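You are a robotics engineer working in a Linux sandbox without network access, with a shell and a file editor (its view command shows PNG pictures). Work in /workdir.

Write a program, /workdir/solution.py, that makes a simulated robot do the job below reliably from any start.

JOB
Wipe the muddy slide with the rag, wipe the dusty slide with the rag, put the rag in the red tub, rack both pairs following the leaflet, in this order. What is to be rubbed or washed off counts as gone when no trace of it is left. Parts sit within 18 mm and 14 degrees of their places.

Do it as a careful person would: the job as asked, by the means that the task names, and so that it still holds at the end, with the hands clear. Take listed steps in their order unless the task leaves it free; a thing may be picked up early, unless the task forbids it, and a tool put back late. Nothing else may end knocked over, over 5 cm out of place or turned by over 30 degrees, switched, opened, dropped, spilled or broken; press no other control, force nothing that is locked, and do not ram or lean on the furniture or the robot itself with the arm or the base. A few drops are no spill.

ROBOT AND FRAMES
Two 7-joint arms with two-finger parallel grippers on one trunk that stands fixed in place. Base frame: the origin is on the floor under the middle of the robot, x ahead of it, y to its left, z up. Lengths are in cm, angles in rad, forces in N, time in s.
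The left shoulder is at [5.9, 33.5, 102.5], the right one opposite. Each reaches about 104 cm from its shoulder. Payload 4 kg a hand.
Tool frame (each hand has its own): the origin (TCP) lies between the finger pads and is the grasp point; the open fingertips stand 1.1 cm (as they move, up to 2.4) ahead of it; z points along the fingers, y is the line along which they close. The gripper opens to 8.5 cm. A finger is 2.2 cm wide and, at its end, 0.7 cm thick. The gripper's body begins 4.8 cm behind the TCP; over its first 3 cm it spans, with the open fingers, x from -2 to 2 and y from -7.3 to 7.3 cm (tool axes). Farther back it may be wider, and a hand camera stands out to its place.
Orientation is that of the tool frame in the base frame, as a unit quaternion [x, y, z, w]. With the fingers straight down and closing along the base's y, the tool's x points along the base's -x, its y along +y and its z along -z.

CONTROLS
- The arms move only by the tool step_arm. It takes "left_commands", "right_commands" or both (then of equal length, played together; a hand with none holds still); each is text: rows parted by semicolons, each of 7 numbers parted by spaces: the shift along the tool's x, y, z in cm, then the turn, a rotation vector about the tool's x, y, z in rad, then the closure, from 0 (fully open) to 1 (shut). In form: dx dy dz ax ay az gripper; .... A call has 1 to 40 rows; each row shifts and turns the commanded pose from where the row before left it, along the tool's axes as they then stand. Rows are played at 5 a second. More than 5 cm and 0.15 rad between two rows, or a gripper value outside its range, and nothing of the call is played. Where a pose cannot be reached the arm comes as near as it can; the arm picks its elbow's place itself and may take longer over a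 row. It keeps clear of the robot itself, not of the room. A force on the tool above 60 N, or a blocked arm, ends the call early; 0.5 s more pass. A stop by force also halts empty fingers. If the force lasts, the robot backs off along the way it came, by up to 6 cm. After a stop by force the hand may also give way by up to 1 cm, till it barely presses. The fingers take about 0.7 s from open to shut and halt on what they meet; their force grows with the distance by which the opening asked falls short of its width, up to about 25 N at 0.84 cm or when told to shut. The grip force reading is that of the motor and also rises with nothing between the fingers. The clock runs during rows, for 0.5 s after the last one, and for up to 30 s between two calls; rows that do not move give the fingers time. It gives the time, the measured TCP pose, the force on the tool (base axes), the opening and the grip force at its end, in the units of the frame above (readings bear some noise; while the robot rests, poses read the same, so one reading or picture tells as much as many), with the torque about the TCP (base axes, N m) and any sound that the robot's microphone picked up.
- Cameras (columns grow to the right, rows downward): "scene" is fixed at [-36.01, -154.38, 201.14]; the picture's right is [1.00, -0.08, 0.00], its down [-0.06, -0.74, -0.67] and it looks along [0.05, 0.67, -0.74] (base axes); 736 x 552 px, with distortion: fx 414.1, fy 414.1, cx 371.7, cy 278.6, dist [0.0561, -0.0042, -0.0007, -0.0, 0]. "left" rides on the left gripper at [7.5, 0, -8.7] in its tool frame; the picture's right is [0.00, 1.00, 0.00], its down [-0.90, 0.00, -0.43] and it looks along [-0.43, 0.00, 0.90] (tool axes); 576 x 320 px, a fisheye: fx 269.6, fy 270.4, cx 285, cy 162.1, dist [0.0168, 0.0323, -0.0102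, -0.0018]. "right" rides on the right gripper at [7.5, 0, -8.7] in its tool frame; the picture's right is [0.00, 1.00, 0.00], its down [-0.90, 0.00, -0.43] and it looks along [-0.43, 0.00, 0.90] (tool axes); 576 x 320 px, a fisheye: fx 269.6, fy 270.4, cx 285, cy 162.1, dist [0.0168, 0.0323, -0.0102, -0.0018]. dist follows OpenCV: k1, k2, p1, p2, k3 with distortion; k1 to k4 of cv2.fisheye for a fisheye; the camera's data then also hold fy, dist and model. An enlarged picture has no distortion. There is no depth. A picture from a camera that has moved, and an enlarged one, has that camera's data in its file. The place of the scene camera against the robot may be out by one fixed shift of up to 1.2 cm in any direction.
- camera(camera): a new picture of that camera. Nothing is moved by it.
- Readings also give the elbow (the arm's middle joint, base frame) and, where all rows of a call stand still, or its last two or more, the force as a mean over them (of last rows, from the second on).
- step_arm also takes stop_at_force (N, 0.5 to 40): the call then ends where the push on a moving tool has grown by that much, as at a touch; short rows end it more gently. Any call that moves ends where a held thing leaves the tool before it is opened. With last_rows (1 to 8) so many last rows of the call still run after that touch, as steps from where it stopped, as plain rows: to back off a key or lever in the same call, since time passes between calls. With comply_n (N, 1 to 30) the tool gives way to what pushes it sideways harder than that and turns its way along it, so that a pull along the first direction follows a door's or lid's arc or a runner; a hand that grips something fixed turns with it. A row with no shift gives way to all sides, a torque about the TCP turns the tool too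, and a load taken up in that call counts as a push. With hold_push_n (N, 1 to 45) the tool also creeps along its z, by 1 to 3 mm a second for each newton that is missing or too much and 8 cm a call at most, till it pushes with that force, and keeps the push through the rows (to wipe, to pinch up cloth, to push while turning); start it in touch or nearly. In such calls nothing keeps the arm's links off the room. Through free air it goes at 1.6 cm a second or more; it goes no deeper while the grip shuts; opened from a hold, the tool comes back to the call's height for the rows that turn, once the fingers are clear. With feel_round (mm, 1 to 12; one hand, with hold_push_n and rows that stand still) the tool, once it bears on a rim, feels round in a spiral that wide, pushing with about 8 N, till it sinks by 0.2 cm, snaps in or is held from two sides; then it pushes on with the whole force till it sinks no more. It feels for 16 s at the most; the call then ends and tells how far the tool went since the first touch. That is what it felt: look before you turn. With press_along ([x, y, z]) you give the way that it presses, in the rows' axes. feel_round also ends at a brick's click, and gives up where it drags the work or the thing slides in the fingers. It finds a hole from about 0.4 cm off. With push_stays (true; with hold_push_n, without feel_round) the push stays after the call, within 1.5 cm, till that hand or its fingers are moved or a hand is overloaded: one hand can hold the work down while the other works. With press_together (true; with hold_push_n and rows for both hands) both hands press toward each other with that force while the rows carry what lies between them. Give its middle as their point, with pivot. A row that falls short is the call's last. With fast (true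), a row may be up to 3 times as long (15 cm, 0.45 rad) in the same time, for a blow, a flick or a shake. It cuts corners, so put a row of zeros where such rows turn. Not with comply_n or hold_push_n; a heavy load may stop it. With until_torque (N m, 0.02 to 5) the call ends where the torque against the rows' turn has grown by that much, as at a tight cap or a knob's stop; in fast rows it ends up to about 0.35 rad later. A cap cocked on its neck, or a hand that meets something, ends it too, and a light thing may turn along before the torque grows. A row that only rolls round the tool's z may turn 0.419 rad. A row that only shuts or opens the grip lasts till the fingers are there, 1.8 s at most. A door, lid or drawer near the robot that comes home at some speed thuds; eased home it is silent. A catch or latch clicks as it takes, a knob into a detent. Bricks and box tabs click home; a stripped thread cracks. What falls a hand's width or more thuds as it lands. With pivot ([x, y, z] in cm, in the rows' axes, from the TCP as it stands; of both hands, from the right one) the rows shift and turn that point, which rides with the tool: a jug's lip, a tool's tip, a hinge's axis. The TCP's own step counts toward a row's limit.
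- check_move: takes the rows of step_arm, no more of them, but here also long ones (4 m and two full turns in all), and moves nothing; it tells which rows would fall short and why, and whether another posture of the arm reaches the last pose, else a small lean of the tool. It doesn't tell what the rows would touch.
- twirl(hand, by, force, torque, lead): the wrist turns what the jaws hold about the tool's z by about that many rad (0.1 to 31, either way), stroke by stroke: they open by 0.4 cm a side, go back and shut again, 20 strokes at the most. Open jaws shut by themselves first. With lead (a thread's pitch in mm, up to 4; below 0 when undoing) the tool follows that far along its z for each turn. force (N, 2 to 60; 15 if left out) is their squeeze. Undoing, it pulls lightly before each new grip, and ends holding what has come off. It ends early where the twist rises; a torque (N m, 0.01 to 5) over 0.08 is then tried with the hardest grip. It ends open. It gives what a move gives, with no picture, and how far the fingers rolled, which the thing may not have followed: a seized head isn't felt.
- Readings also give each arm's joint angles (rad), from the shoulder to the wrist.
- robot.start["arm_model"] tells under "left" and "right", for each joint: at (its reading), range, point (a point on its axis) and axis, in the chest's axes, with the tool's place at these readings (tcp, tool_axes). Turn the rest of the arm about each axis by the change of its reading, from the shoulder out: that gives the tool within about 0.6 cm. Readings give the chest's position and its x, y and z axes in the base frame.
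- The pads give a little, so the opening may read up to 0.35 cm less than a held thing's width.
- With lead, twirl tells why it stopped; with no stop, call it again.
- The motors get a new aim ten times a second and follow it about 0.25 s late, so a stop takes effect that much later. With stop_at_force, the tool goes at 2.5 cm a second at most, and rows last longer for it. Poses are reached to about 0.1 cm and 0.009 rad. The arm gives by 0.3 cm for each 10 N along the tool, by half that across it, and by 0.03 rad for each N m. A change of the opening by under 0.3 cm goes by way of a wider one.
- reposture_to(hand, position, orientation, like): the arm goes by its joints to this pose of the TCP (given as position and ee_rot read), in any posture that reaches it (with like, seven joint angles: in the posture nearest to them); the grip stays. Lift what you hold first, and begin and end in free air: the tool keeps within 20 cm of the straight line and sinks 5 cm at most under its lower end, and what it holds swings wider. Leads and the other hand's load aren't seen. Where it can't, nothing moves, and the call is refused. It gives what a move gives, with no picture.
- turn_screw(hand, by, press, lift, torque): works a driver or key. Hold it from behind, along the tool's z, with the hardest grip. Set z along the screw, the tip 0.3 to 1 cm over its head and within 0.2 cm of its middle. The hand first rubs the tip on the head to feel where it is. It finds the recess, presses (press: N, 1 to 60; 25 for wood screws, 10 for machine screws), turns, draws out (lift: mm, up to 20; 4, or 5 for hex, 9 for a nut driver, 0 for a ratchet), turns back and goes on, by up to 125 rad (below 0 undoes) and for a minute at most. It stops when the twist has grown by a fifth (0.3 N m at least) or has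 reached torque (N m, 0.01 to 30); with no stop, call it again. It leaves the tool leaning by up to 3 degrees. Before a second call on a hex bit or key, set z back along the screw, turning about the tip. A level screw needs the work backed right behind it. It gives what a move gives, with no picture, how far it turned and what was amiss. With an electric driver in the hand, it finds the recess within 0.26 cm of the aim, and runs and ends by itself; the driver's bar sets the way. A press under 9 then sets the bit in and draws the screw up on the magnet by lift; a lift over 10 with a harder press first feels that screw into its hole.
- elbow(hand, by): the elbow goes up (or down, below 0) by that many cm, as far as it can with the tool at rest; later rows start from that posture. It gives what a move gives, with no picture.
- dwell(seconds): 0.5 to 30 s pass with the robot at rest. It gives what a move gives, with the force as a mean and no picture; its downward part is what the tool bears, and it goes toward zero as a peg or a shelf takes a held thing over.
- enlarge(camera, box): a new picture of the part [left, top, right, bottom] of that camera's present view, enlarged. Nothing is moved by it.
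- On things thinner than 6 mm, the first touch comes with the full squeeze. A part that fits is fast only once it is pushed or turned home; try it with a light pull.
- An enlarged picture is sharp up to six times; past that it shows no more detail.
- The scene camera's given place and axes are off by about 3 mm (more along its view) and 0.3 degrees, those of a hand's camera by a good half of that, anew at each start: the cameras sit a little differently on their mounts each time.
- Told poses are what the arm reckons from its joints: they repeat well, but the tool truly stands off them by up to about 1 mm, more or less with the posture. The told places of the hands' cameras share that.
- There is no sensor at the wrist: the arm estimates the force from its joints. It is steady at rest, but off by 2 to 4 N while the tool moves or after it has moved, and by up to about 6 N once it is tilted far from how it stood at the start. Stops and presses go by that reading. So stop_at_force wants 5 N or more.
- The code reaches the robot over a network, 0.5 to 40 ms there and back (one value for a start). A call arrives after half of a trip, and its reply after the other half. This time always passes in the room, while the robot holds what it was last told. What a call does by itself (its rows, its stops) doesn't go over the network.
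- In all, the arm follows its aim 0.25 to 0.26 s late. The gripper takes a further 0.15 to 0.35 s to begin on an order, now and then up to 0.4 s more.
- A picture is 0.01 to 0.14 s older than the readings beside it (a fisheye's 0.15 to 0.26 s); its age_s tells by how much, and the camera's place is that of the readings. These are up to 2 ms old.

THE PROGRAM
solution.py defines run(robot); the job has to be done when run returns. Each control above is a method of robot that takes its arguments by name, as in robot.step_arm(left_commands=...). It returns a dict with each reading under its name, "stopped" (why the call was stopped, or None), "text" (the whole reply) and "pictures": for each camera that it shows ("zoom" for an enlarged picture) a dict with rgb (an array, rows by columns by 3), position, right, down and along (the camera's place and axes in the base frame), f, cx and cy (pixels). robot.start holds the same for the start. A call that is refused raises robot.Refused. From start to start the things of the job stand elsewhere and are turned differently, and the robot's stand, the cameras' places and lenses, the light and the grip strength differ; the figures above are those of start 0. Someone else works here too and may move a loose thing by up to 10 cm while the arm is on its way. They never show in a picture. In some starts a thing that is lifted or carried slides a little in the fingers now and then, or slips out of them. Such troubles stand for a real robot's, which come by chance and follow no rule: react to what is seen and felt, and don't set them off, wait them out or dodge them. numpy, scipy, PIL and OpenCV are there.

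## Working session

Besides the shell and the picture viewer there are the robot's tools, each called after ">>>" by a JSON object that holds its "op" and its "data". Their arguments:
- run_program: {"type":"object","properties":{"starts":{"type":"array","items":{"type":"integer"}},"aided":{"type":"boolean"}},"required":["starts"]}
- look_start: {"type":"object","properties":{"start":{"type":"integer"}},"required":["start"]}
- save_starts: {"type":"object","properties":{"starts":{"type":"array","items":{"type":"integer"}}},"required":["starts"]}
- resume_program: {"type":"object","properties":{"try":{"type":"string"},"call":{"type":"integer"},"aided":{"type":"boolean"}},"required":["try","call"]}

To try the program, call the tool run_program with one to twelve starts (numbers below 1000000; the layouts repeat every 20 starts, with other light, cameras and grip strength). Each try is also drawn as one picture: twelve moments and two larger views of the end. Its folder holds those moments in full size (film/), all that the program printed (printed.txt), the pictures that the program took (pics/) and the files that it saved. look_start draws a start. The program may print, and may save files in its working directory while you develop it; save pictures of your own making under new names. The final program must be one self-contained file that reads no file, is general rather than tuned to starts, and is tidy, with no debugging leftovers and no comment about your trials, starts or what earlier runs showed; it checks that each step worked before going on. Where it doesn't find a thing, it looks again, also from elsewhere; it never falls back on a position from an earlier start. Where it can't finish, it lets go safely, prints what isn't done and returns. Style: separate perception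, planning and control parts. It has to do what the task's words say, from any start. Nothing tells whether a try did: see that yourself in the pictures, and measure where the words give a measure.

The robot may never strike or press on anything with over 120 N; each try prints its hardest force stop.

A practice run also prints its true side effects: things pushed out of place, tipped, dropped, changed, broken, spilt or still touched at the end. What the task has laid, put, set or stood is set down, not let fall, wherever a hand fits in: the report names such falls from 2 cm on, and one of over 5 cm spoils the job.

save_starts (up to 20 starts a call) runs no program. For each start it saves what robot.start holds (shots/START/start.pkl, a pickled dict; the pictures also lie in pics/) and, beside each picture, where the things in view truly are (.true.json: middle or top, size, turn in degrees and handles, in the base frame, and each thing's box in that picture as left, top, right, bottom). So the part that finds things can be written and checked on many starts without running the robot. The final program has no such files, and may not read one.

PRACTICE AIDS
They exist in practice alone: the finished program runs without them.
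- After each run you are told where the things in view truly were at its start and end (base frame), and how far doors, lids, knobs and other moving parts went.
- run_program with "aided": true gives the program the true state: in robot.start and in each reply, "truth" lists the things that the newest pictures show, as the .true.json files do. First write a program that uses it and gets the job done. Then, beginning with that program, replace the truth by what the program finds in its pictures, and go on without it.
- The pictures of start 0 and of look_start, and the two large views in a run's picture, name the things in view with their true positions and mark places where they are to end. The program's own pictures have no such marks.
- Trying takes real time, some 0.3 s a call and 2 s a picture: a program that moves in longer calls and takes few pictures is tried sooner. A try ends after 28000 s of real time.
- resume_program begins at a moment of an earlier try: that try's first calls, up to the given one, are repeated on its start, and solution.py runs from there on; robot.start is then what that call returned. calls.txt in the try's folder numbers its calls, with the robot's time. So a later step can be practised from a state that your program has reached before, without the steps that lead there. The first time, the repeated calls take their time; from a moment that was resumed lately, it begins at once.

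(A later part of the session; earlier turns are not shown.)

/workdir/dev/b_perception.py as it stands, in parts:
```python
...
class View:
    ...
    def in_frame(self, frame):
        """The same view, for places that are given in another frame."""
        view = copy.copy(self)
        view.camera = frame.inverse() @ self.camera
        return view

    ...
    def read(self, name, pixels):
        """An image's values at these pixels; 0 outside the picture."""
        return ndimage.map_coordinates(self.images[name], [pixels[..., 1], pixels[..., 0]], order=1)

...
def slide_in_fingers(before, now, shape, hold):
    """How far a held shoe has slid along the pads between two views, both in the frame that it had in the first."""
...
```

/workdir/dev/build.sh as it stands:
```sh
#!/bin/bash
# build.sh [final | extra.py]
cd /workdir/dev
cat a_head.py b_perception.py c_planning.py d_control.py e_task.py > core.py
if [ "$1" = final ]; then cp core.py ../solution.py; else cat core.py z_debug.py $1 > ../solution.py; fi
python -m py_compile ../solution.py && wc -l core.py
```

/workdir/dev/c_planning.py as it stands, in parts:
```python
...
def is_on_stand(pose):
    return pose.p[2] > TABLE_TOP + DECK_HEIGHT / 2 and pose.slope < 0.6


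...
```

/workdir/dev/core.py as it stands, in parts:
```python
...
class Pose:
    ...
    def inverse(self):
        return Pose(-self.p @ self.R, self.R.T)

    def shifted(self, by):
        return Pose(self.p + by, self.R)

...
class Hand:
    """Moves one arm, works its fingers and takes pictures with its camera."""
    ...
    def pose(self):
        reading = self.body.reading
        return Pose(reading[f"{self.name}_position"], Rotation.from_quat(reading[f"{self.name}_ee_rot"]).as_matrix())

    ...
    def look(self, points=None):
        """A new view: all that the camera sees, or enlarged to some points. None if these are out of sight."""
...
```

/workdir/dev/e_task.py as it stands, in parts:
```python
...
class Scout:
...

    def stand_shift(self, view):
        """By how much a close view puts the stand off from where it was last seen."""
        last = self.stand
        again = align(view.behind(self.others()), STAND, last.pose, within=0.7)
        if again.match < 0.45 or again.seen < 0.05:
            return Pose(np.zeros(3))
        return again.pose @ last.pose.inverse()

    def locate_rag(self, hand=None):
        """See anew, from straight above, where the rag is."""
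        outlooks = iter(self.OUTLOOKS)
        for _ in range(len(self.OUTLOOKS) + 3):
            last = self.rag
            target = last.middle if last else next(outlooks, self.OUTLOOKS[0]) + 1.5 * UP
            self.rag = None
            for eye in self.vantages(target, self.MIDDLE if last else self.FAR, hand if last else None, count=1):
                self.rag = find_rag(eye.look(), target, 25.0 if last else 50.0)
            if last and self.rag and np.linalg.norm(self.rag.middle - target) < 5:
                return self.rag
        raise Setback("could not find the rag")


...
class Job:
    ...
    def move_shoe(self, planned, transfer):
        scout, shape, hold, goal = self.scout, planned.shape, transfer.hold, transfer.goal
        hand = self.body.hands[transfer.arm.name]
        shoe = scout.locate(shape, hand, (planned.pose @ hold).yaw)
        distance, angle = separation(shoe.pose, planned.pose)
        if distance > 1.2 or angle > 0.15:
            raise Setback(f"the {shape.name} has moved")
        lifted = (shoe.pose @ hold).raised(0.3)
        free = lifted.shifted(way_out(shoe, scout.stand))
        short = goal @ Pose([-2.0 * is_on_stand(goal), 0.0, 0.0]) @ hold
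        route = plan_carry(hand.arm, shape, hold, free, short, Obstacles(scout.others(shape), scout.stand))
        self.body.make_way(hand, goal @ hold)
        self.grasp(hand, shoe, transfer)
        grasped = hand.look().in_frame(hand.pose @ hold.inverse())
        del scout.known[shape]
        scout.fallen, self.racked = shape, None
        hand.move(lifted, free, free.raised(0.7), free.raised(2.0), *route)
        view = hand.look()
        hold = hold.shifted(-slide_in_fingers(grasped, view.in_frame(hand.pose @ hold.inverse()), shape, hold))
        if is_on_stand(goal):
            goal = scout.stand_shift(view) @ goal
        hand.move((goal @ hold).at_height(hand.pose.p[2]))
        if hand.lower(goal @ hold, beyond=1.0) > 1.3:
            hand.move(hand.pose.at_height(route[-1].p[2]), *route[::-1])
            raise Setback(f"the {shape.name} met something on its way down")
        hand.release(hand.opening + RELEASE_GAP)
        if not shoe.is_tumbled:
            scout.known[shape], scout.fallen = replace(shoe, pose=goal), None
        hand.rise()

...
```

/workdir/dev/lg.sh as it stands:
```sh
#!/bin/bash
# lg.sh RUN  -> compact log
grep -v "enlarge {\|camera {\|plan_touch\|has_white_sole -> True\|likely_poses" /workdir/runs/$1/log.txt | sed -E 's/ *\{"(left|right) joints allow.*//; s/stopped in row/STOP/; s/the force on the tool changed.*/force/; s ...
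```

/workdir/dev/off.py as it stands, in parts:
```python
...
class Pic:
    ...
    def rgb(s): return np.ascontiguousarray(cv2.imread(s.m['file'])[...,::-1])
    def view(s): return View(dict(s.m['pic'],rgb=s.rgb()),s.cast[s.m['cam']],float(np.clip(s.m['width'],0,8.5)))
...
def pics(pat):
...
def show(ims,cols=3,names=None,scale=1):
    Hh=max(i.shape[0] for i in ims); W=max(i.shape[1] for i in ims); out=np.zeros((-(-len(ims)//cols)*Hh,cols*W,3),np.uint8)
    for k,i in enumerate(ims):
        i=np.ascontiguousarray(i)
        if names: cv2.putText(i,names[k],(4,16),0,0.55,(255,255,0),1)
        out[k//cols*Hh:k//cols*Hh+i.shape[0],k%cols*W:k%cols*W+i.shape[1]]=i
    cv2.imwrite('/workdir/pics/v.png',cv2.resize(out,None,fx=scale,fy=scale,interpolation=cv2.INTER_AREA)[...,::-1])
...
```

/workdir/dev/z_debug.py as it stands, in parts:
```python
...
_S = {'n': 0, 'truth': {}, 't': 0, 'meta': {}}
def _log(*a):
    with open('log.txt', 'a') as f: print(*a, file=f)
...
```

View /workdir/runs/016_start31/film.png

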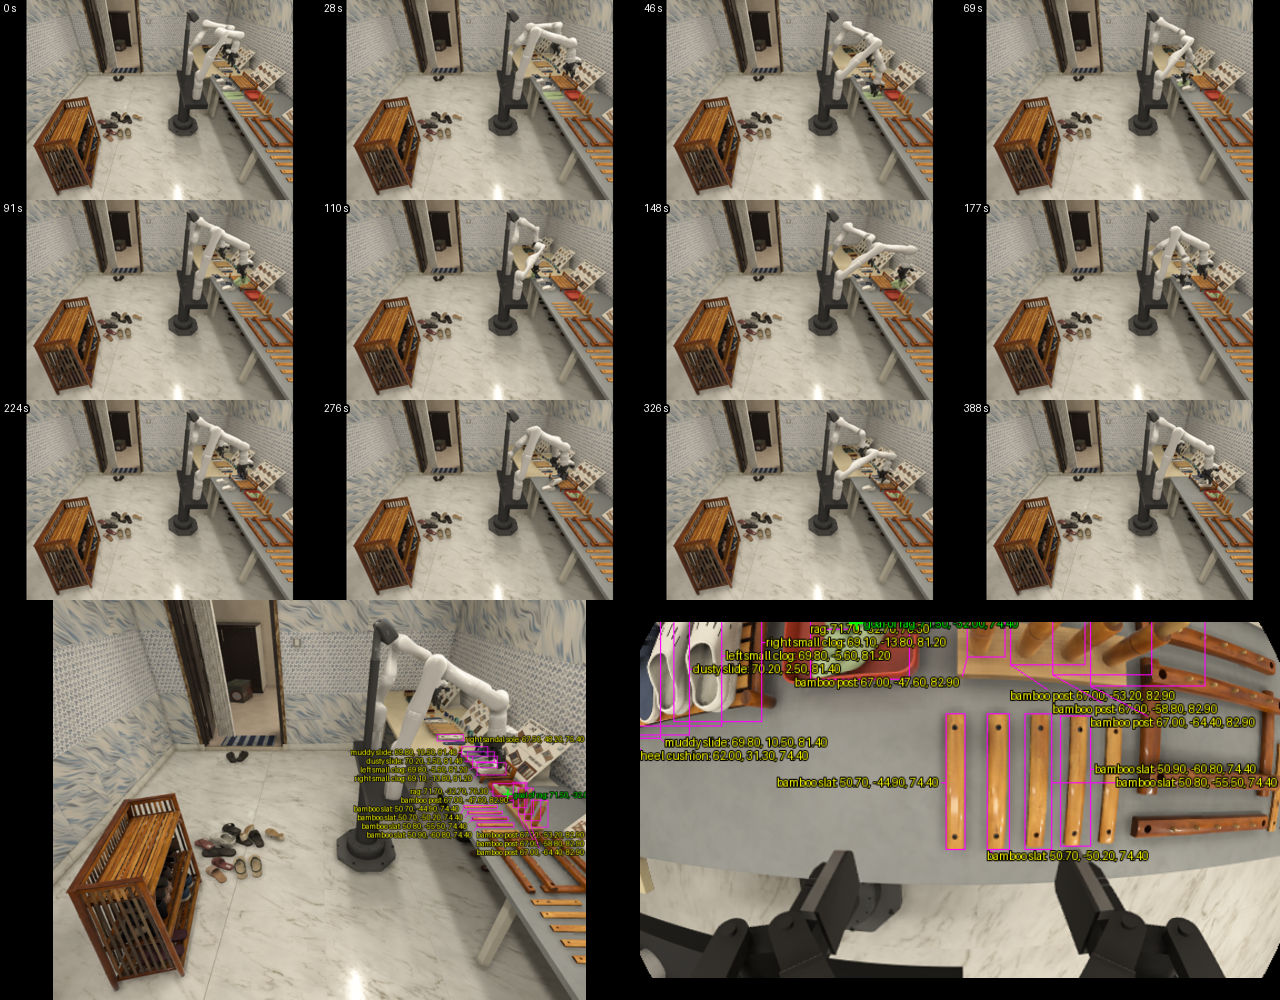

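```bash
cd /workdir/dev; ./build.sh final; for s in 20 21 22 23 24 25 26 27 28 29 30 31; do echo $s $(grep "find_stain" ../runs/016_start$s/log.txt | awk '{print $4}'); done; ./lg.sh 016_start23 | grep -n -B12 -A25 "TRUTH left clog" | sed -n 38,110p
```

```text
1642 core.py
20 0.374 0.679 0.677 0.033 0.367 0.028
21 0.335 0.704 0.702 0.037 0.336 0.036
22 0.321 0.651 0.661 0.033 0.318 0.035
23 0.334 0.657 0.658 0.029 0.333 0.033
24 0.307 0.679 0.676 0.043 0.304 0.025
25 0.322 0.682 0.668 0.036 0.322 0.029
26 0.331 0.689 0.662 0.049 0.328 0.035
27 0.328 0.679 0.680 0.036 0.331 0.035
28 0.340 0.665 0.664 0.034 0.343 0.043
29 0.328 0.678 0.703 0.044 0.338 0.029
30 0.337 0.675 0.686 0.030 0.353 0.020
31 0.365 0.684 0.676 0.035 0.360 0.033
195- plan_transfer -> transfer left (-3.51,0.27,2.91 y180.0 s15) w5.68 o7.9 c-2.28
196-119 t226 make_way/move r 9 (50.01,-19.63,100.97 y0.4 s14) F [1.0, -0.6, -0.4] w 8.5 0.1 
197-120 t229 travel/move l 12 (46.65,11.24,95.33 y6.9 s12) F [-2.4, 0.5, 0.8] w 8.5 0.1 
198- identify -> [left clog (52.05,11.96,74.00 y-172.8 s0) m0.95 s1.00 c0.89 ERR [-0.05 0.16 -0.05] 0.2 tilt 0]
199- plan_carry -> ((55.56,12.14,82.91 y7.2 s15), (52.79,-0.49,82.91 y-179.9 s15), (52.79,-0.49,84.91 y-179.9 s15), (69.29,-0.45,84.91 y-179.9 s15))
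200-122 t231 make_way/move r 4 (49.97,-30.44,100.96 y-0.1 s14) F [1.6, -0.1, -1.6] w 8.5 0.0 
201: TRUTH left clog [55.9, 15.7, 76.6] -173.0 0 
202-123 t233 travel/move l 7 (55.59,12.14,84.40 y7.6 s15) F [-1.3, 0.6, 0.7] w 7.91 0.1 
203-124 t235 grasp/lower l 8 (55.58,12.19,81.44 y7.2 s15) F [-1.7, 1.0, 0.0] w 7.91 0.1 
204- lower -> 0.03
205- align -> [left clog (52.02,11.44,74.00 y-173.6 s0) m0.12 s1.00 c0.10 ERR [-3.88 -4.26 -0.05] -0.6 tilt 0]
206-126 t237 rise/move l 6 (55.55,12.18,89.03 y7.0 s15) F [-1.5, -0.7, -0.9] w 7.91 0.1 
207- >> rack . 3
208- plan_transfer -> transfer left (-3.51,0.27,2.91 y180.0 s15) w5.68 o7.9 c-2.28
209-127 t239 travel/move l 5 (46.59,11.21,95.30 y7.0 s12) F [-2.6, 0.3, 0.0] w 8.5 0.1 
210- identify -> [left clog (55.93,15.66,74.00 y-173.9 s0) m0.97 s0.85 c0.87 ERR [ 0.03 -0.04 -0.05] -0.9 tilt 0]
211-129 t240 travel/move l 3 (50.49,15.05,95.44 y7.4 s12) F [-3.5, -1.3, 0.4] w 8.5 0.1 
212- identify -> [left clog (55.94,15.97,74.00 y-173.2 s0) m0.95 s1.00 c0.89 ERR [ 0.04 0.27 -0.05] -0.2 tilt 0]
213- >> rack . 3
214- plan_transfer -> transfer left (-3.51,0.27,2.91 y180.0 s15) w5.68 o7.9 c-2.28
215-132 t242 travel/move l 2 (50.47,15.28,95.35 y6.9 s12) F [-3.4, -0.3, -0.4] w 8.5 0.2 
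216- identify -> [left clog (55.91,15.89,74.00 y-173.2 s0) m0.94 s1.00 c0.89 ERR [ 0.01 0.19 -0.05] -0.2 tilt 0]
217- plan_carry -> ((59.43,16.03,82.91 y6.8 s15), (52.79,-0.49,82.91 y-179.9 s15), (52.79,-0.49,84.91 y-179.9 s15), (69.29,-0.45,84.91 y-179.9 s15))
218-134 t244 travel/move l 7 (59.44,16.02,84.41 y6.5 s15) F [-1.3, -0.4, 0.4] w 7.91 0.0 
219-135 t247 grasp/lower l 9 (59.48,16.00,81.42 y6.5 s15) F [-1.7, 1.7, 0.9] w 7.91 0.0 
220- lower -> 0.01
221- align -> [left clog (56.07,16.01,74.00 y-173.8 s0) m0.74 s1.00 c0.77 ERR [ 0.17 0.31 -0.05] -0.8 tilt 0]
222-137 t250 grasp/lower l 12 (59.34,16.04,76.88 y7.1 s15) F [-3.7, -1.2, -0.8] w 7.91 0.1 
223- lower -> -0.03
224-138 t252 grasp/set_fingers l 4 (59.37,16.02,76.97 y7.1 s15) F [-1.3, 1.0, -1.1] w 5.77 35.6 
225: TRUTH left clog [67.2, -0.7, 84.4] 0.0 0 
226-140 t260 move_shoe/move l 40 (63.78,-0.44,84.81 y180.0 s15) F [-3.3, 1.2, -1.4] w 5.77 35.1 
227: TRUTH left clog [72.8, -0.8, 84.6] 0.0 0 
228-141 t261 move_shoe/move l 3 (69.36,-0.50,85.00 y180.0 s15) F [-3.2, 0.8, 0.2] w 5.77 35.3 
229- slide_in_fingers -> [ 0. -0. 0.]
230- align -> [stand (75.90,2.65,74.00 y0.2 s0) m0.48 s0.31 c0.16 ERR [-0.1 -0.85 -0. ] 0.2 tilt 0]
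231: TRUTH left clog [74.7, -1.6, 84.6] 0.0 0 
232-143 t262 move_shoe/move l 2 (71.19,-1.37,85.00 y180.0 s15) F [-3.4, 1.9, -0.1] w 5.77 35.4 
233: TRUTH left clog [74.7, -1.5, 81.2] 1.0 0 
234-144 t265 move_shoe/lower l 14 (71.29,-1.26,81.57 y-179.4 s15) F [-3.3, 0.9, 1.1] w 5.77 35.0 STOP 12 (left hand): force
235- lower -> 0.06
236-145 t267 release/set_fingers l 4 (71.29,-1.26,81.58 y-179.4 s15) F [-2.8, -0.9, -0.7] w 6.72 0.0 
237-146 t269 rise/move l 6 (71.33,-1.33,88.99 y-179.4 s15) F [-1.7, -0.5, 0.7] w 6.72 0.0 
238- >> check_stand .
239-147 t274 travel/move l 26 (65.73,3.63,103.00 y-0.1 s22) F [-2.7, 0.6, 0.3] w 8.5 0.0 
240- identify -> [stand (76.10,3.70,74.00 y-0.2 s0) m0.82 s0.60 c0.98 ERR [ 0.1 0.2 -0. ] -0.2 tilt 0]
241- identify -> [left slide (74.95,16.13,78.60 y-0.9 s0) m0.89 s1.00 c0.96 ERR [ 0.05 0.03 -0. ] 0.1 tilt 0]
242- identify -> [right slide (74.72,8.20,78.60 y0.8 s0) m0.85 s1.00 c1.00 ERR [ 0.02 0.2 -0. ] -0.2 tilt 0]
243- identify -> [left clog (74.83,-1.25,78.60 y0.3 s0) m0.95 s1.00 c0.91 ERR [ 0.13 0.25 -0.05] -0.7 tilt 0]
244- check_stand -> None
245- rack -> True
246- >> rack . 4
247- plan_transfer -> transfer right (-2.19,-0.38,2.91 y180.0 s20) w5.86 o8.1 c-1.74
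248-152 t278 make_way/move l 7 (49.95,20.56,100.92 y-0.1 s14) F [-3.1, 1.8, 0.9] w 8.5 0.1 
249-153 t280 travel/move r 7 (47.15,-9.41,95.36 y9.4 s12) F [1.1, -1.4, 0.1] w 8.5 0.0 
250- identify -> [right clog (52.42,-8.88,74.00 y-170.6 s0) m0.95 s1.00 c0.89 ERR [-0.18 0.02 -0.05] 0.4 tilt 0]
251- plan_carry -> ((54.53,-8.15,82.91 y9.4 s20), (54.20,-8.79,82.91 y179.8 s20), (54.20,-8.79,84.91 y179.8 s20), (70.70,-8.86,84.91 y179.8 s20))
252-155 t281 make_way/move l 2 (50.00,23.59,101.03 y0.0 s14) F [-3.1, -0.4, 1.0] w 8.5 0.0 
253-156 t284 travel/move r 8 (54.47,-8.15,84.39 y9.5 s20) F [0.7, -0.3, 0.2] w 8.12 0.1 
254-157 t286 grasp/lower r 8 (54.56,-8.15,81.43 y9.6 s20) F [-0.1, -0.7, 0.8] w 8.12 0.0 
255- lower -> 0.02
256- align -> [right clog (52.58,-8.85,74.00 y-170.6 s0) m0.91 s1.00 c0.80 ERR [-0.02 0.05 -0.05] 0.4 tilt 0]
257-159 t289 grasp/lower r 12 (54.51,-8.19,76.90 y9.5 s20) F [0.3, -0.9, 0.5] w 8.12 0.0 
258- lower -> -0.01
--
260-160 t290 grasp/set_fingers r 4 (54.51,-8.20,76.92 y9.2 s20) F [1.3, -0.9, 1.0] w 5.98 35.7 
261- TRUTH right clog [70.0, -8.7, 84.5] 0.0 0 
262-162 t299 move_shoe/move r 40 (67.95,-8.89,84.82 y179.6 s20) F [0.2, -2.2, -1.5] w 5.98 35.7 
263- TRUTH right clog [72.7, -8.6, 84.6] 0.0 0 
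264-163 t300 move_shoe/move r 2 (70.66,-8.81,84.96 y179.6 s20) F [1.5, -1.1, -1.5] w 5.98 35.5 
265- slide_in_fingers -> [ 0. -0. 0.]
266- align -> [stand (75.91,3.23,74.00 y0.1 s0) m0.33 s0.30 c0.14 ERR [-0.09 -0.27 -0. ] 0.1 tilt 0]
267- TRUTH right clog [74.8, -8.7, 84.6] 0.0 0 
```

>>> {"op": "run_program", "data": {"starts": [32,33]}}

```text
start 32: the program ran to its end; ended at 302 s after 159 calls; force stops 0; side effects: none; picture: runs/017_start32/film.png
truly, at the start (base frame, cm): rag middle [55.2, -8.6, 74.6], its own corners [[44.7, 0.5, 74.1], [45.0, -17.3, 74.1], [65.9, -13.2, 74.1], [65.1, -3.1, 74.1]], 74% lying open; muddy slide middle [54.3, 16.0, 76.8], turned 3.0 degrees; dusty slide middle [49.0, 42.2, 76.8], turned -29.0 degrees; tub top [76.5, -12.0, 74.4], turned -90.0 degrees; left small clog middle [54.3, 25.5, 76.6], turned -178.0 degrees; right small clog middle [54.3, 6.5, 76.6], turned 178.0 degrees; heel cushion middle [67.0, 51.3, 74.4], turned 90.0 degrees
truly, at the end (base frame, cm): rag middle [76.3, -13.6, 76.4], its own corners [[74.5, -10.0, 74.6], [69.5, -15.0, 74.7], [78.0, -17.7, 74.5], [82.2, -15.5, 74.5]], 29% lying open; muddy slide middle [74.8, 31.3, 81.4], turned 0.0 degrees; dusty slide middle [74.9, 22.9, 81.4], turned 0.0 degrees; tub top [76.5, -12.0, 74.4], turned -90.0 degrees; left small clog middle [74.5, 14.3, 81.2], turned 0.0 degrees; right small clog middle [74.7, 6.3, 81.2], turned 0.0 degrees; bamboo slat middle [56.0, -46.1, 74.4], turned -90.0 degrees; bamboo slat middle [55.9, -40.8, 74.4], turned -90.0 degrees; bamboo slat middle [55.8, -35.5, 74.4], turned -90.0 degrees; bamboo post middle [72.0, -44.4, 82.9], turned -90.0 degrees; bamboo post middle [72.0, -38.8, 82.9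], turned -90.0 degrees; bamboo slat middle [55.7, -30.2, 74.4], turned -90.0 degrees; bamboo post middle [72.0, -33.2, 82.9], turned -90.0 degrees; heel cushion middle [67.0, 51.3, 74.4], turned 90.0 degrees; bamboo post middle [72.0, -27.6, 82.9], turned -90.0 degrees; bamboo slat middle [55.6, -24.9, 74.4], turned -90.0 degrees
The job is done.

start 33: the program ran to its end; ended at 331 s after 179 calls; force stops 0; side effects: none; picture: runs/017_start33/film.png
truly, at the start (base frame, cm): rag middle [50.2, -8.6, 74.6], its own corners [[39.7, 0.5, 74.1], [40.0, -17.3, 74.1], [60.9, -13.2, 74.1], [60.1, -3.1, 74.1]], 74% lying open; muddy slide middle [50.6, 16.4, 76.8], turned -1.0 degrees; dusty slide middle [47.3, 36.1, 76.8], turned -6.0 degrees; tub top [71.5, -12.0, 74.4], turned -90.0 degrees; left small clog middle [49.0, 26.5, 76.6], turned 178.0 degrees; right small clog middle [51.2, 7.1, 76.6], turned -179.0 degrees; bamboo slat middle [50.6, -24.9, 74.4], turned -90.0 degrees; heel cushion middle [62.0, 51.3, 74.4], turned 90.0 degrees; bamboo slat middle [50.7, -30.2, 74.4], turned -90.0 degrees
truly, at the end (base frame, cm): rag middle [72.2, -11.9, 76.1], its own corners [[71.2, -6.0, 75.0], [68.2, -12.1, 74.7], [73.6, -17.4, 74.5], [75.9, -10.6, 74.6]], 28% lying open; muddy slide middle [69.6, 30.9, 81.4], turned 1.0 degrees; dusty slide middle [69.8, 22.6, 81.4], turned 1.0 degrees; tub top [71.5, -12.0, 74.4], turned -90.0 degrees; left small clog middle [70.0, 14.0, 81.2], turned -2.0 degrees; right small clog middle [69.7, 6.1, 81.2], turned 1.0 degrees; bamboo post middle [67.0, -44.4, 82.9], turned -90.0 degrees; bamboo post middle [67.0, -38.8, 82.9], turned -90.0 degrees; bamboo slat middle [51.0, -46.1, 74.4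], turned -90.0 degrees; bamboo slat middle [50.9, -40.8, 74.4], turned -90.0 degrees; bamboo post middle [67.0, -33.2, 82.9], turned -90.0 degrees; bamboo slat middle [50.8, -35.5, 74.4], turned -90.0 degrees; heel cushion middle [62.0, 51.3, 74.4], turned 90.0 degrees; bamboo slat middle [50.7, -30.2, 74.4], turned -90.0 degrees; bamboo post middle [67.0, -27.6, 82.9], turned -90.0 degrees; post holder middle [67.0, -36.0, 75.2], turned -90.0 degrees
While trying to rack the right clog: the shoe slipped out of the left hand
The job is done.
```

```bash
cd /workdir/dev; cat > t23.py <<'E'
from off import *
ims=[];names=[]
for s in range(20,32):
    P=[p for p in pics(f'016_start{s}') if p.m['why'][-2:]==['inspect','look']]
    for k in (3,5):
        p=P[k]; im=p.rgb(); h,w=im.shape[:2]; sc=250/max(h,w)
        im=cv2.resize(im,None,fx=sc,fy=sc,interpolation=cv2.INTER_AREA)
        ims.append(np.clip(im.astype(float)*1.7,0,255).astype(np.uint8)); names.append(f'{s} '+('mud','dust')[k==5])
show(ims,6,names)
E
python t23.py
echo "stand_shift errors (dx dy yaw | match seen)"; grep -h "align -> \[stand" ../runs/016_*/log.txt | sed -E 's/.* m([0-9.]+) s([0-9.]+) c.*ERR \[ *([-0-9.]+) +([-0-9.]+).*\] ([-0-9.]+) tilt.*/\1 \2 \3 \4 \5/' | sort | awk '{printf "%s; ", $0}'; echo; echo "identify"; grep -h "identify -> \[stand" ../runs/016_*/log.txt | sed -E 's/.* m([0-9.]+) s([0-9.]+) c.*ERR \[ *([-0-9.]+) +([-0-9.]+).*\] ([-0-9.]+) tilt.*/\3 \4 \5/' | python -c "
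import sys,numpy as np
a=np.loadtxt(sys.stdin); print(len(a),a.mean(0),a.std(0),np.abs(a).max(0))"
```

```text
stand_shift errors (dx dy yaw | match seen)
0.12 0.18 0.26 -0.29 -0.2; 0.18 0.25 -0.05 0.05 0.0; 0.18 0.28 0.53 -0.22 -2.5; 0.19 0.33 -0.05 -0.2 0.3; 0.21 0.19 -0.09 -0.07 -0.3; 0.22 0.29 0.1 0.04 0.1; 0.23 0.20 0.08 -0.29 -0.2; 0.24 0.19 -0.07 -0.41 -0.1; 0.26 0.20 -0.02 -0.17 0.2; 0.27 0.19 0.11 0.1 -0.2; 0.30 0.29 0.1 -0.26 0.3; 0.33 0.30 -0.09 -0.27 0.1; 0.39 0.29 0.19 -0.33 0.7; 0.43 0.30 -0.01 0. 0.2; 0.44 0.29 0.04 -0.09 0.0; 0.45 0.25 -0.02 -0.17 0.3; 0.45 0.30 0.06 -0.48 0.0; 0.45 0.33 0.16 0.22 -0.8; 0.46 0.46 -0.02 -0.27 0.1; 0.47 0.29 0.13 0.03 -0.2; 0.47 0.39 0.03 0.08 -0.4; 0.47 0.49 0.19 0.31 -0.1; 0.48 0.31 -0.1 -0.85 0.2; 0.49 0.29 -0.19 0.07 0.3; 0.49 0.31 0.33 -0.06 -0.5; 0.49 0.43 0.03 0.21 0.2; 0.51 0.42 -0.17 0.07 -0.0; 0.52 0.45 0.19 -0.02 -0.2; 0.55 0.42 0.07 -0.17 -0.1; 0.56 0.34 -0.04 -0. -0.1; 0.56 0.54 0.12 -0.21 -0.3; 0.57 0.50 -0.09 0.02 0.0; 0.58 0.38 0.04 0.09 0.1; 0.58 0.50 -0.09 0.17 0.0; 0.58 0.55 0.07 -0.11 0.1; 0.58 0.59 -0.03 -0.03 0.2; 0.59 0.49 -0.16 0.09 -0.5; 0.59 0.51 0.21 0.21 0.2; 0.60 0.46 0.01 0.44 0.1; 0.60 0.56 0.3 0.22 0.1; 0.61 0.45 0.29 0.19 0.1; 0.61 0.47 0.12 0.1 0.1; 0.61 0.49 -0.14 0.25 0.2; 0.61 0.49 0.01 0.12 0.2; 0.61 0.49 0.05 0.28 0.3; 0.62 0.42 0.09 -0.17 0.0; 0.63 0.46 0.25 0.33 0.3; 0.65 0.63 -0.08 0.2 0.1; 0.70 0.34 -0.23 0.1 0.1; 
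identifyValueError: could not convert string to float: 'identify'

The above exception was the direct cause of the following exception:

Traceback (most recent call last):
  File "<string>", line 3, in <module>
    a=np.loadtxt(sys.stdin); print(len(a),a.mean(0),a.std(0),np.abs(a).max(0))
ValueError: could not convert string 'identify' to float64 at row 0, column 1.
```

View /workdir/pics/v.png

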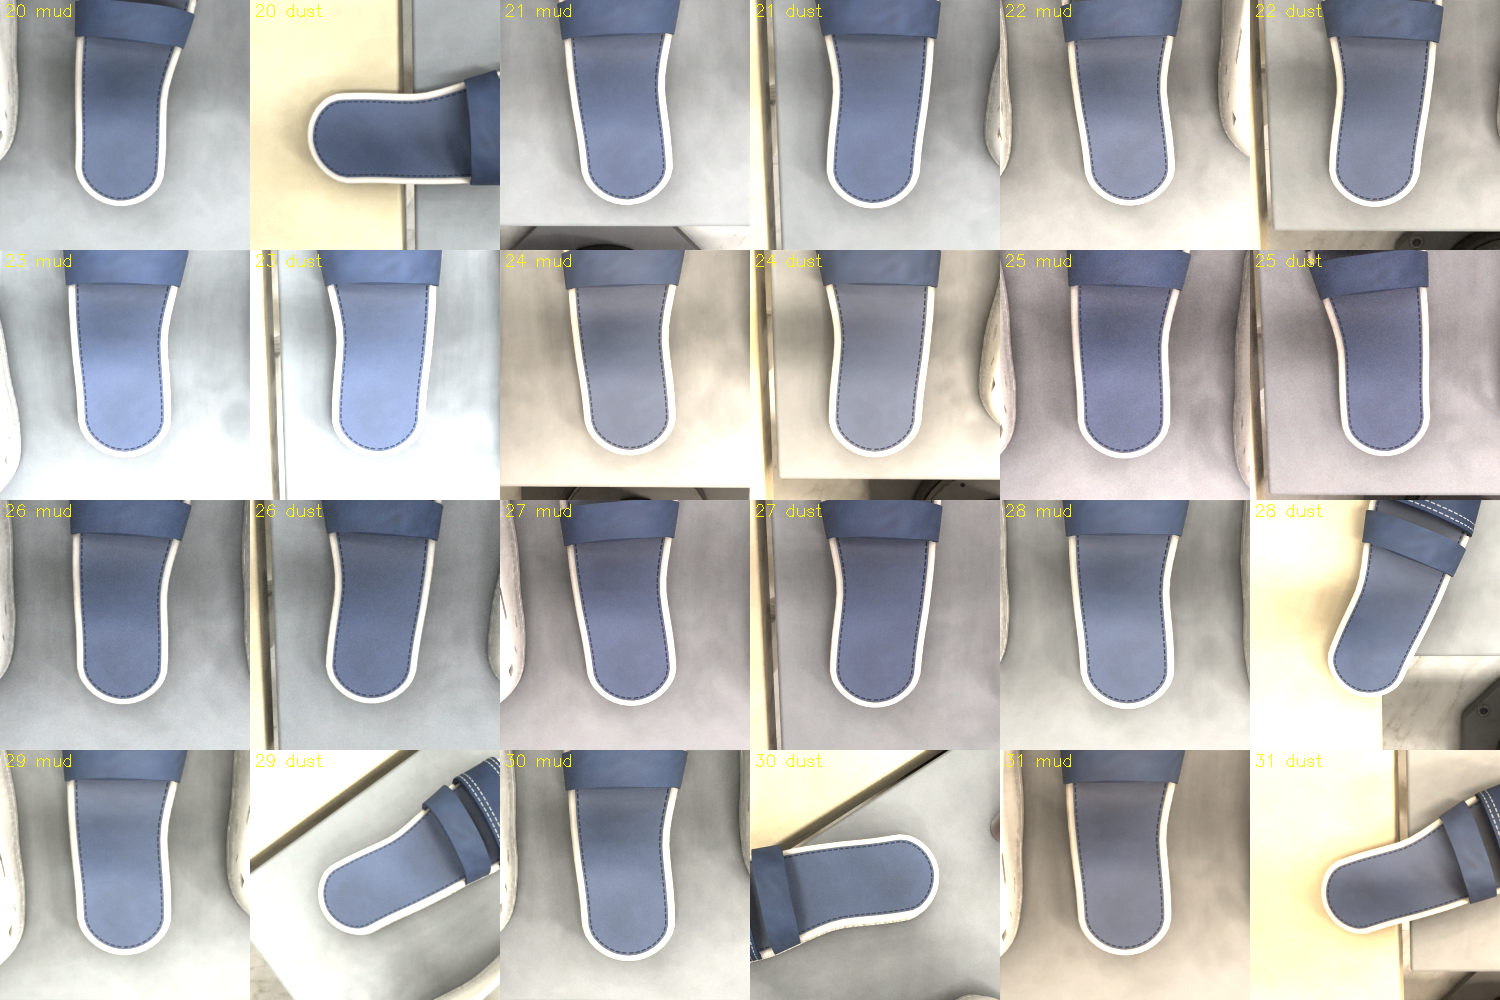

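```bash
cd /workdir/dev; grep -h "identify -> \[stand" ../runs/016_*/log.txt | grep ERR | sed -E 's/.* m([0-9.]+) s([0-9.]+) c.*ERR \[ *([-0-9.]+) +([-0-9.]+).*\] ([-0-9.]+) tilt.*/\3 \4 \5 \1/' | python -c "
import sys,numpy as np
a=np.loadtxt(sys.stdin); print(len(a),a.mean(0),a.std(0),np.abs(a).max(0), a[:,3].min())"
```

```text
67 [-0.00626866 -0.01656716 -0.03432836  0.83761194] [0.15438695 0.15000052 0.15792709 0.01829196] [0.49 0.41 0.6  0.87] 0.81
```

```bash
cd /workdir/dev; cat > sub.py <<'E'
def sub(f,a,b):
    s=open(f).read(); assert s.count(a)==1,(f,a,s.count(a)); open(f,'w').write(s.replace(a,b))
E
python - <<'E'
from sub import sub
s=open('e_task.py').read()
if 'def stand_shift' in s:
    i=s.index('    def stand_shift'); j=s.index('    def locate_rag')
    open('e_task.py','w').write(s[:i]+s[j:])
    sub('e_task.py','''        view = hand.look()
        hold = hold.shifted(-slide_in_fingers(grasped, view.in_frame(hand.pose @ hold.inverse()), shape, hold))
        if is_on_stand(goal):
            goal = scout.stand_shift(view) @ goal
''','''        carried = hand.look().in_frame(hand.pose @ hold.inverse())
        hold = hold.shifted(-slide_in_fingers(grasped, carried, shape, hold))
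''')
E
./build.sh; cat ../runs/*/printed.txt | grep "^While" | sed -E 's/(left|right) (slide|clog)/SHOE/g; s/(left|right) hand/HAND/' | sort | uniq -c | sort -rn; ls -d ../runs/* | wc -l; grep -l "rag slipped\|rag did not\|rag has moved" ../runs/*/printed.txt; for r in ../runs/0{08,09,16}_*; do echo -n "$(grep -c 'TRUTH tub' $r/log.txt)/$(grep -c 'TRUTH stand' $r/log.txt)/$(grep -c '>> pick_rag' $r/log.txt) "; done
```

```text
1632 core.py
     36 While trying to rack the SHOE: test drop
     24 While trying to rack the SHOE: the SHOE has moved
     21 While trying to rack the SHOE: could not find the SHOE
     16 While trying to rack the SHOE: the shoe slipped out of the HAND
     10 While trying to rack the SHOE: the clog has moved
      2 While trying to rack the SHOE: the fingers met something on their way down
      1 While trying to tumble: the SHOE has moved
      1 While trying to rack the SHOE: the fingers did not close across the clog
      1 While trying to rack the SHOE: the clog slipped out of the fingers
69
1/1/1 1/1/2 1/2/1 1/1/1 1/1/1 1/1/1 1/1/1 1/1/1 1/1/1 1/1/1 1/1/2 1/1/1 1/1/1 1/1/1 1/1/1 1/1/1 1/1/1 1/1/1 1/1/1 1/1/1 1/1/1 1/1/1 1/1/1 1/1/1 1/1/1 1/1/1 1/1/1 1/1/1 
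```

```bash
cd /workdir/dev; for r in ../runs/0{08,09,16}_*; do if [ $(grep -c '>> pick_rag' $r/log.txt) -gt 1 ]; then echo $r; ./lg.sh $(basename $r) | grep -A45 ">> put_rag_away" | cut -c1-150 | head -60; fi; done
```

```text
../runs/008_start12
 >> put_rag_away .
 rag_share_below -> 1.00
72 t141 travel/move r 15 (66.33,-11.93,103.66 y0.3 s22) F [0.3, 0.2, 0.9] w 8.52 0.0
 identify -> [tub (76.36,-12.02,74.00 y0.2 s0) m0.99 s1.00 ERR [-0.14 -0.02 0. ] 0.2 tilt None]
74 t144 make_way/move r 10 (49.91,-41.94,101.04 y-0.2 s14) F [0.3, -1.1, 1.8] w 8.52 0.0
 TRUTH rag [76.6, -10.9, 91.1] None None 97.5
75 t150 travel/move l 28 (75.76,-11.92,95.77 y0.3 s44) F [-0.5, -0.1, -0.2] w 0.24 21.5
 TRUTH rag [76.3, -11.1, 77.8] None None 83.9
76 t153 put_rag_away/move l 13 (75.55,-12.02,82.17 y0.2 s44) F [-0.1, 0.2, -0.3] w 0.24 21.7
 TRUTH rag [76.6, -10.9, 76.3] None None 81.4
77 t156 put_rag_away/lower l 11 (75.42,-12.01,78.11 y-0.2 s44) F [0.1, 0.5, 0.0] w 0.24 21.4
 lower -> 0.01
 TRUTH rag [76.5, -11.2, 76.4] None None 81.6
78 t158 release/set_fingers l 4 (75.41,-11.99,78.08 y-0.2 s44) F [0.2, -0.5, 0.1] w 5.04 0.1
 TRUTH rag [77.2, -8.9, 82.0] None None 89.8
79 t160 rise/move l 6 (75.40,-12.02,89.04 y-0.1 s44) F [0.8, -0.7, 0.1] w 5.04 0.1
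 >> rag_is_in_tub . left
 TRUTH rag [63.9, -7.1, 93.8] None None 101.8
80 t162 travel/move l 6 (61.71,-12.06,101.31 y-0.1 s32) F [0.5, 0.5, -0.2] w 8.52 0.1
 TRUTH rag [64.2, -7.1, 92.8] None None 100.8
 identify -> [tub (76.63,-11.92,74.00 y0.1 s0) m0.70 s0.77 ERR [0.13 0.08 0. ] 0.1 tilt None]
 TRUTH rag [64.9, -7.1, 85.1] None None 92.8
 find_rag -> cloth [66.8 -5.3 78. ] area 151
 rag_is_in_tub -> False
 put_rag_away -> False
 >> put_rag_away .
 >> pick_rag .
 TRUTH rag [65.6, -6.3, 77.4] None None 83.0
83 t165 make_way/move l 11 (49.94,24.73,101.09 y0.0 s14) F [0.1, -0.2, 1.0] w 8.52 0.0
84 t168 travel/move r 11 (61.27,-5.31,105.87 y0.0 s12) F [0.5, -1.8, -0.2] w 8.52 0.1
 find_rag -> cloth [65.8 -6.7 78. ] area 83
86 t170 travel/move r 7 (66.11,-6.65,85.44 y-0.1 s4) F [0.8, 0.6, 1.1] w 5.92 0.2
 find_rag -> cloth [65.8 -6.3 78. ] area 85
 TRUTH rag [65.9, -6.3, 76.2] None None 79.7
88 t176 pick_rag/lower r 27 (66.07,-6.70,76.23 y-0.1 s4) F [0.4, -1.1, 4.0] w 5.96 0.5 STOP 25 (right hand): force
 lower -> -0.21
 TRUTH rag [65.9, -6.7, 76.4] None None 80.3
89 t179 pick_rag/set_fingers r 4 (66.05,-6.68,76.68 y0.2 s4) F [-0.4, -0.4, 6.4] w 0.72 19.6
 TRUTH rag [66.0, -6.8, 95.3] None None 99.5
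90 t181 rise/move r 9 (66.02,-6.66,95.83 y0.2 s4) F [1.6, -0.3, 2.2] w 0.72 19.5
 rag_share_below -> 1.00
 pick_rag -> right
 TRUTH rag [50.1, -42.0, 100.5] None None 105.2
92 t185 make_way/move r 15 (50.02,-41.96,101.07 y-0.1 s14) F [2.1, 0.3, 0.7] w 0.72 19.0
93 t188 travel/move l 11 (61.94,-11.92,101.35 y0.3 s32) F [0.2, 0.3, -0.2] w 8.52 0.1
 identify -> [tub (76.58,-11.90,74.00 y-0.5 s0) m0.69 s1.00 ERR [-0.02 0.1 0. ] 0.5 tilt None]
95 t190 make_way/move l 10 (50.09,18.12,101.05 y-0.1 s15) F [0.7, -0.4, -0.2] w 8.52 0.0
 TRUTH rag [77.0, -12.0, 95.4] None None 100.4
96 t194 travel/move r 15 (76.80,-11.87,95.94 y0.0 s20) F [2.6, -1.3, 2.0] w 0.72 19.2
 TRUTH rag [77.0, -12.1, 81.7] None None 86.7
97 t197 put_rag_away/move r 13 (76.75,-11.96,82.29 y0.0 s20) F [0.4, 1.4, 1.4] w 0.72 18.7
 TRUTH rag [77.0, -12.0, 77.8] None None 82.7
98 t200 put_rag_away/lower r 11 (76.82,-11.86,78.25 y0.0 s20) F [0.9, -1.1, 1.9] w 0.72 18.8
 lower -> 0.00
 TRUTH rag [77.9, -12.3, 77.2] None None 80.9
99 t202 release/set_fingers r 4 (76.82,-11.86,78.28 y0.0 s20) F [0.8, -0.7, 1.2] w 5.0 0.1
 TRUTH rag [77.8, -12.1, 77.1] None None 80.7
100 t204 rise/move r 6 (76.74,-11.79,89.02 y0.0 s20) F [0.9, -1.3, 0.5] w 5.0 0.1
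 >> rag_is_in_tub . right
101 t206 travel/move r 6 (66.34,-11.89,103.47 y-0.0 s22) F [1.1, -0.6, 0.2] w 8.48 0.1
../runs/009_start16
 >> put_rag_away .
 rag_share_below -> 0.83
 TRUTH rag [50.4, -46.9, 95.9] None None 102.0
78 t134 make_way/move r 14 (49.89,-47.39,100.78 y-0.2 s14) F [-1.8, -0.5, -1.1] w 0.19 30.4 
 TRUTH rag [50.3, -47.1, 96.0] None None 102.1
79 t138 travel/move l 12 (64.94,-17.51,101.38 y-40.9 s32) F [1.2, 2.4, -0.2] w 8.51 0.0 
 identify -> [tub (76.43,-27.07,74.00 y-0.1 s0) m0.99 s1.00 c1.00 ERR [-0.07 -0.07 0. ] -0.1 tilt None]
81 t140 make_way/move l 10 (50.08,3.04,101.00 y0.2 s14) F [0.8, 0.0, 0.0] w 8.51 0.0 
 TRUTH rag [77.3, -26.9, 91.0] None None 97.1
82 t144 travel/move r 13 (76.99,-27.14,95.98 y-0.2 s12) F [-2.2, 0.7, 1.4] w 0.19 30.9 
 TRUTH rag [77.3, -27.0, 77.9] None None 83.4
83 t147 put_rag_away/move r 13 (76.95,-27.05,82.22 y-0.1 s12) F [-0.2, 0.5, 0.1] w 0.19 31.1 
 TRUTH rag [77.1, -27.3, 76.4] None None 79.9
84 t150 put_rag_away/lower r 11 (77.00,-26.99,78.25 y0.3 s12) F [-0.6, 1.3, -0.3] w 0.19 31.0 
 lower -> 0.06
 TRUTH rag [77.2, -26.9, 76.5] None None 80.0
85 t152 release/set_fingers r 4 (77.00,-27.02,78.25 y0.1 s12) F [-0.9, 2.2, 0.1] w 4.48 0.0 
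 TRUTH rag [77.0, -26.9, 76.6] None None 80.4
86 t154 draw_back/move r 10 (74.30,-27.02,90.99 y0.1 s12) F [-0.7, -0.9, 1.2] w 4.48 0.0 
 >> rag_is_in_tub . right
88 t156 travel/move r 5 (70.93,-27.08,104.85 y0.1 s12) F [1.0, 1.0, 0.6] w 8.48 0.1 
 identify -> [tub (76.64,-26.99,74.00 y0.0 s0) m0.97 s0.90 c0.58 ERR [0.14 0.01 0. ] 0.0 tilt None]
 find_rag -> cloth [ 78. -27.6 78. ] area 126
 rag_is_in_tub -> False
 put_rag_away -> False
 >> put_rag_away .
 >> pick_rag .
 plan_pinch -> pinch (76.96,-26.22,76.90 y-40.3 s44) o5.9 level True c2.01
 plan_pinch -> pinch (78.43,-27.59,77.03 y0.0 s16) o5.9 level True c-3.50
91 t158 travel/move r 2 (72.71,-27.63,105.83 y0.1 s12) F [-0.9, 0.6, 1.3] w 8.48 0.1 
 find_rag -> cloth [ 78.2 -27.8 78. ] area 125
 plan_pinch -> pinch (78.63,-27.79,77.03 y0.0 s16) o5.9 level True c-3.50
93 t160 travel/move r 7 (78.65,-27.95,85.03 y0.1 s16) F [-0.1, 0.8, -0.5] w 5.89 0.1 
 find_rag -> cloth [ 78.6 -28.2 78. ] area 102
 TRUTH rag [77.0, -26.6, 75.9] None None 79.4
95 t165 pick_rag/lower r 25 (78.70,-27.76,76.72 y-0.2 s16) F [0.7, 1.0, 1.3] w 5.89 0.5 STOP 25 (right hand): force
 lower -> -0.31
 TRUTH rag [76.9, -27.6, 75.7] None None 79.3
96 t172 pick_rag/set_fingers r 4 (78.82,-27.74,77.18 y-0.3 s17) F [-1.8, 1.9, 4.7] w 0.32 11.5 
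 TRUTH rag [77.7, -28.7, 91.3] None None 96.3
97 t174 rise/move r 9 (78.77,-27.77,95.68 y-0.3 s16) F [-0.3, 1.7, 0.6] w 0.32 11.5 
 rag_share_below -> 1.00
 pick_rag -> right
 TRUTH rag [48.9, -48.3, 96.8] None None 101.9
99 t177 make_way/move r 13 (50.01,-47.41,101.16 y-0.1 s14) F [-2.2, 0.5, -0.5] w 0.32 11.4 
100 t180 travel/move l 10 (65.43,-17.50,101.33 y-40.5 s32) F [1.8, 2.1, -0.5] w 8.51 0.0 
 identify -> [tub (76.48,-27.00,74.00 y-0.2 s0) m1.00 s1.00 c1.00 ERR [-0.02 -0. 0. ] -0.2 tilt None]
102 t182 make_way/move l 10 (50.06,3.11,100.99 y-0.4 s14) F [-0.1, 0.0, -0.4] w 8.51 0.0 
 TRUTH rag [75.8, -28.0, 91.6] None None 96.7
103 t185 travel/move r 13 (76.91,-26.98,95.97 y0.0 s16) F [0.4, 0.3, 1.6] w 0.32 11.4 
 TRUTH rag [75.8, -28.0, 78.3] None None 83.0
104 t188 put_rag_away/move r 13 (76.79,-26.92,82.27 y-0.2 s16) F [-0.6, 0.6, 0.6] w 0.32 12.0 
 TRUTH rag [75.7, -28.1, 76.0] None None 79.7
105 t191 put_rag_away/lower r 11 (76.95,-27.08,78.16 y-0.2 s16) F [0.3, 2.3, 1.3] w 0.32 11.0 
 lower -> -0.07
 TRUTH rag [75.7, -27.8, 75.9] None None 80.0
106 t193 release/set_fingers r 4 (76.95,-27.07,78.20 y0.0 s16) F [-0.4, -0.4, 0.1] w 4.51 0.1 
107 t196 draw_back/move r 10 (73.33,-27.04,90.66 y0.0 s16) F [1.6, 0.7, 0.3] w 4.48 0.0 
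 >> rag_is_in_tub . right
109 t197 travel/move r 5 (71.06,-27.06,104.88 y-0.1 s12) F [-1.2, 1.5, 0.2] w 8.51 0.1 
```

```bash
cd /workdir/dev; cat > x_rag.py <<'E'

# ---- test hook: let the rag go once during a free move
_rng = np.random.default_rng()
_S['k'] = int(_rng.integers(2, 14))
_follow = Hand.follow
def _dropping(self, poses, **o):
    if self.load == 'rag' and not o and len(poses) >= 6:
        _S['k'] -= 1
        if _S['k'] == 0:
            k = int(_rng.integers(3, len(poses)))
            _follow(self, poses[:k])
            for c in (0.2, 1.0):
                self.body.reading = self.body.robot.step_arm(**{f"{self.name}_commands": "; ".join([f"0 0 0 0 0 0 {c}"] * 6)})
            _log('DROPPED at row', k, 'of', len(poses)); print('test drop at', self.pose.p.round())
            return _follow(self, poses[k:])
    return _follow(self, poses, **o)
Hand.follow = _dropping
E
./build.sh x_rag.py
```

```text
1632 core.py
```

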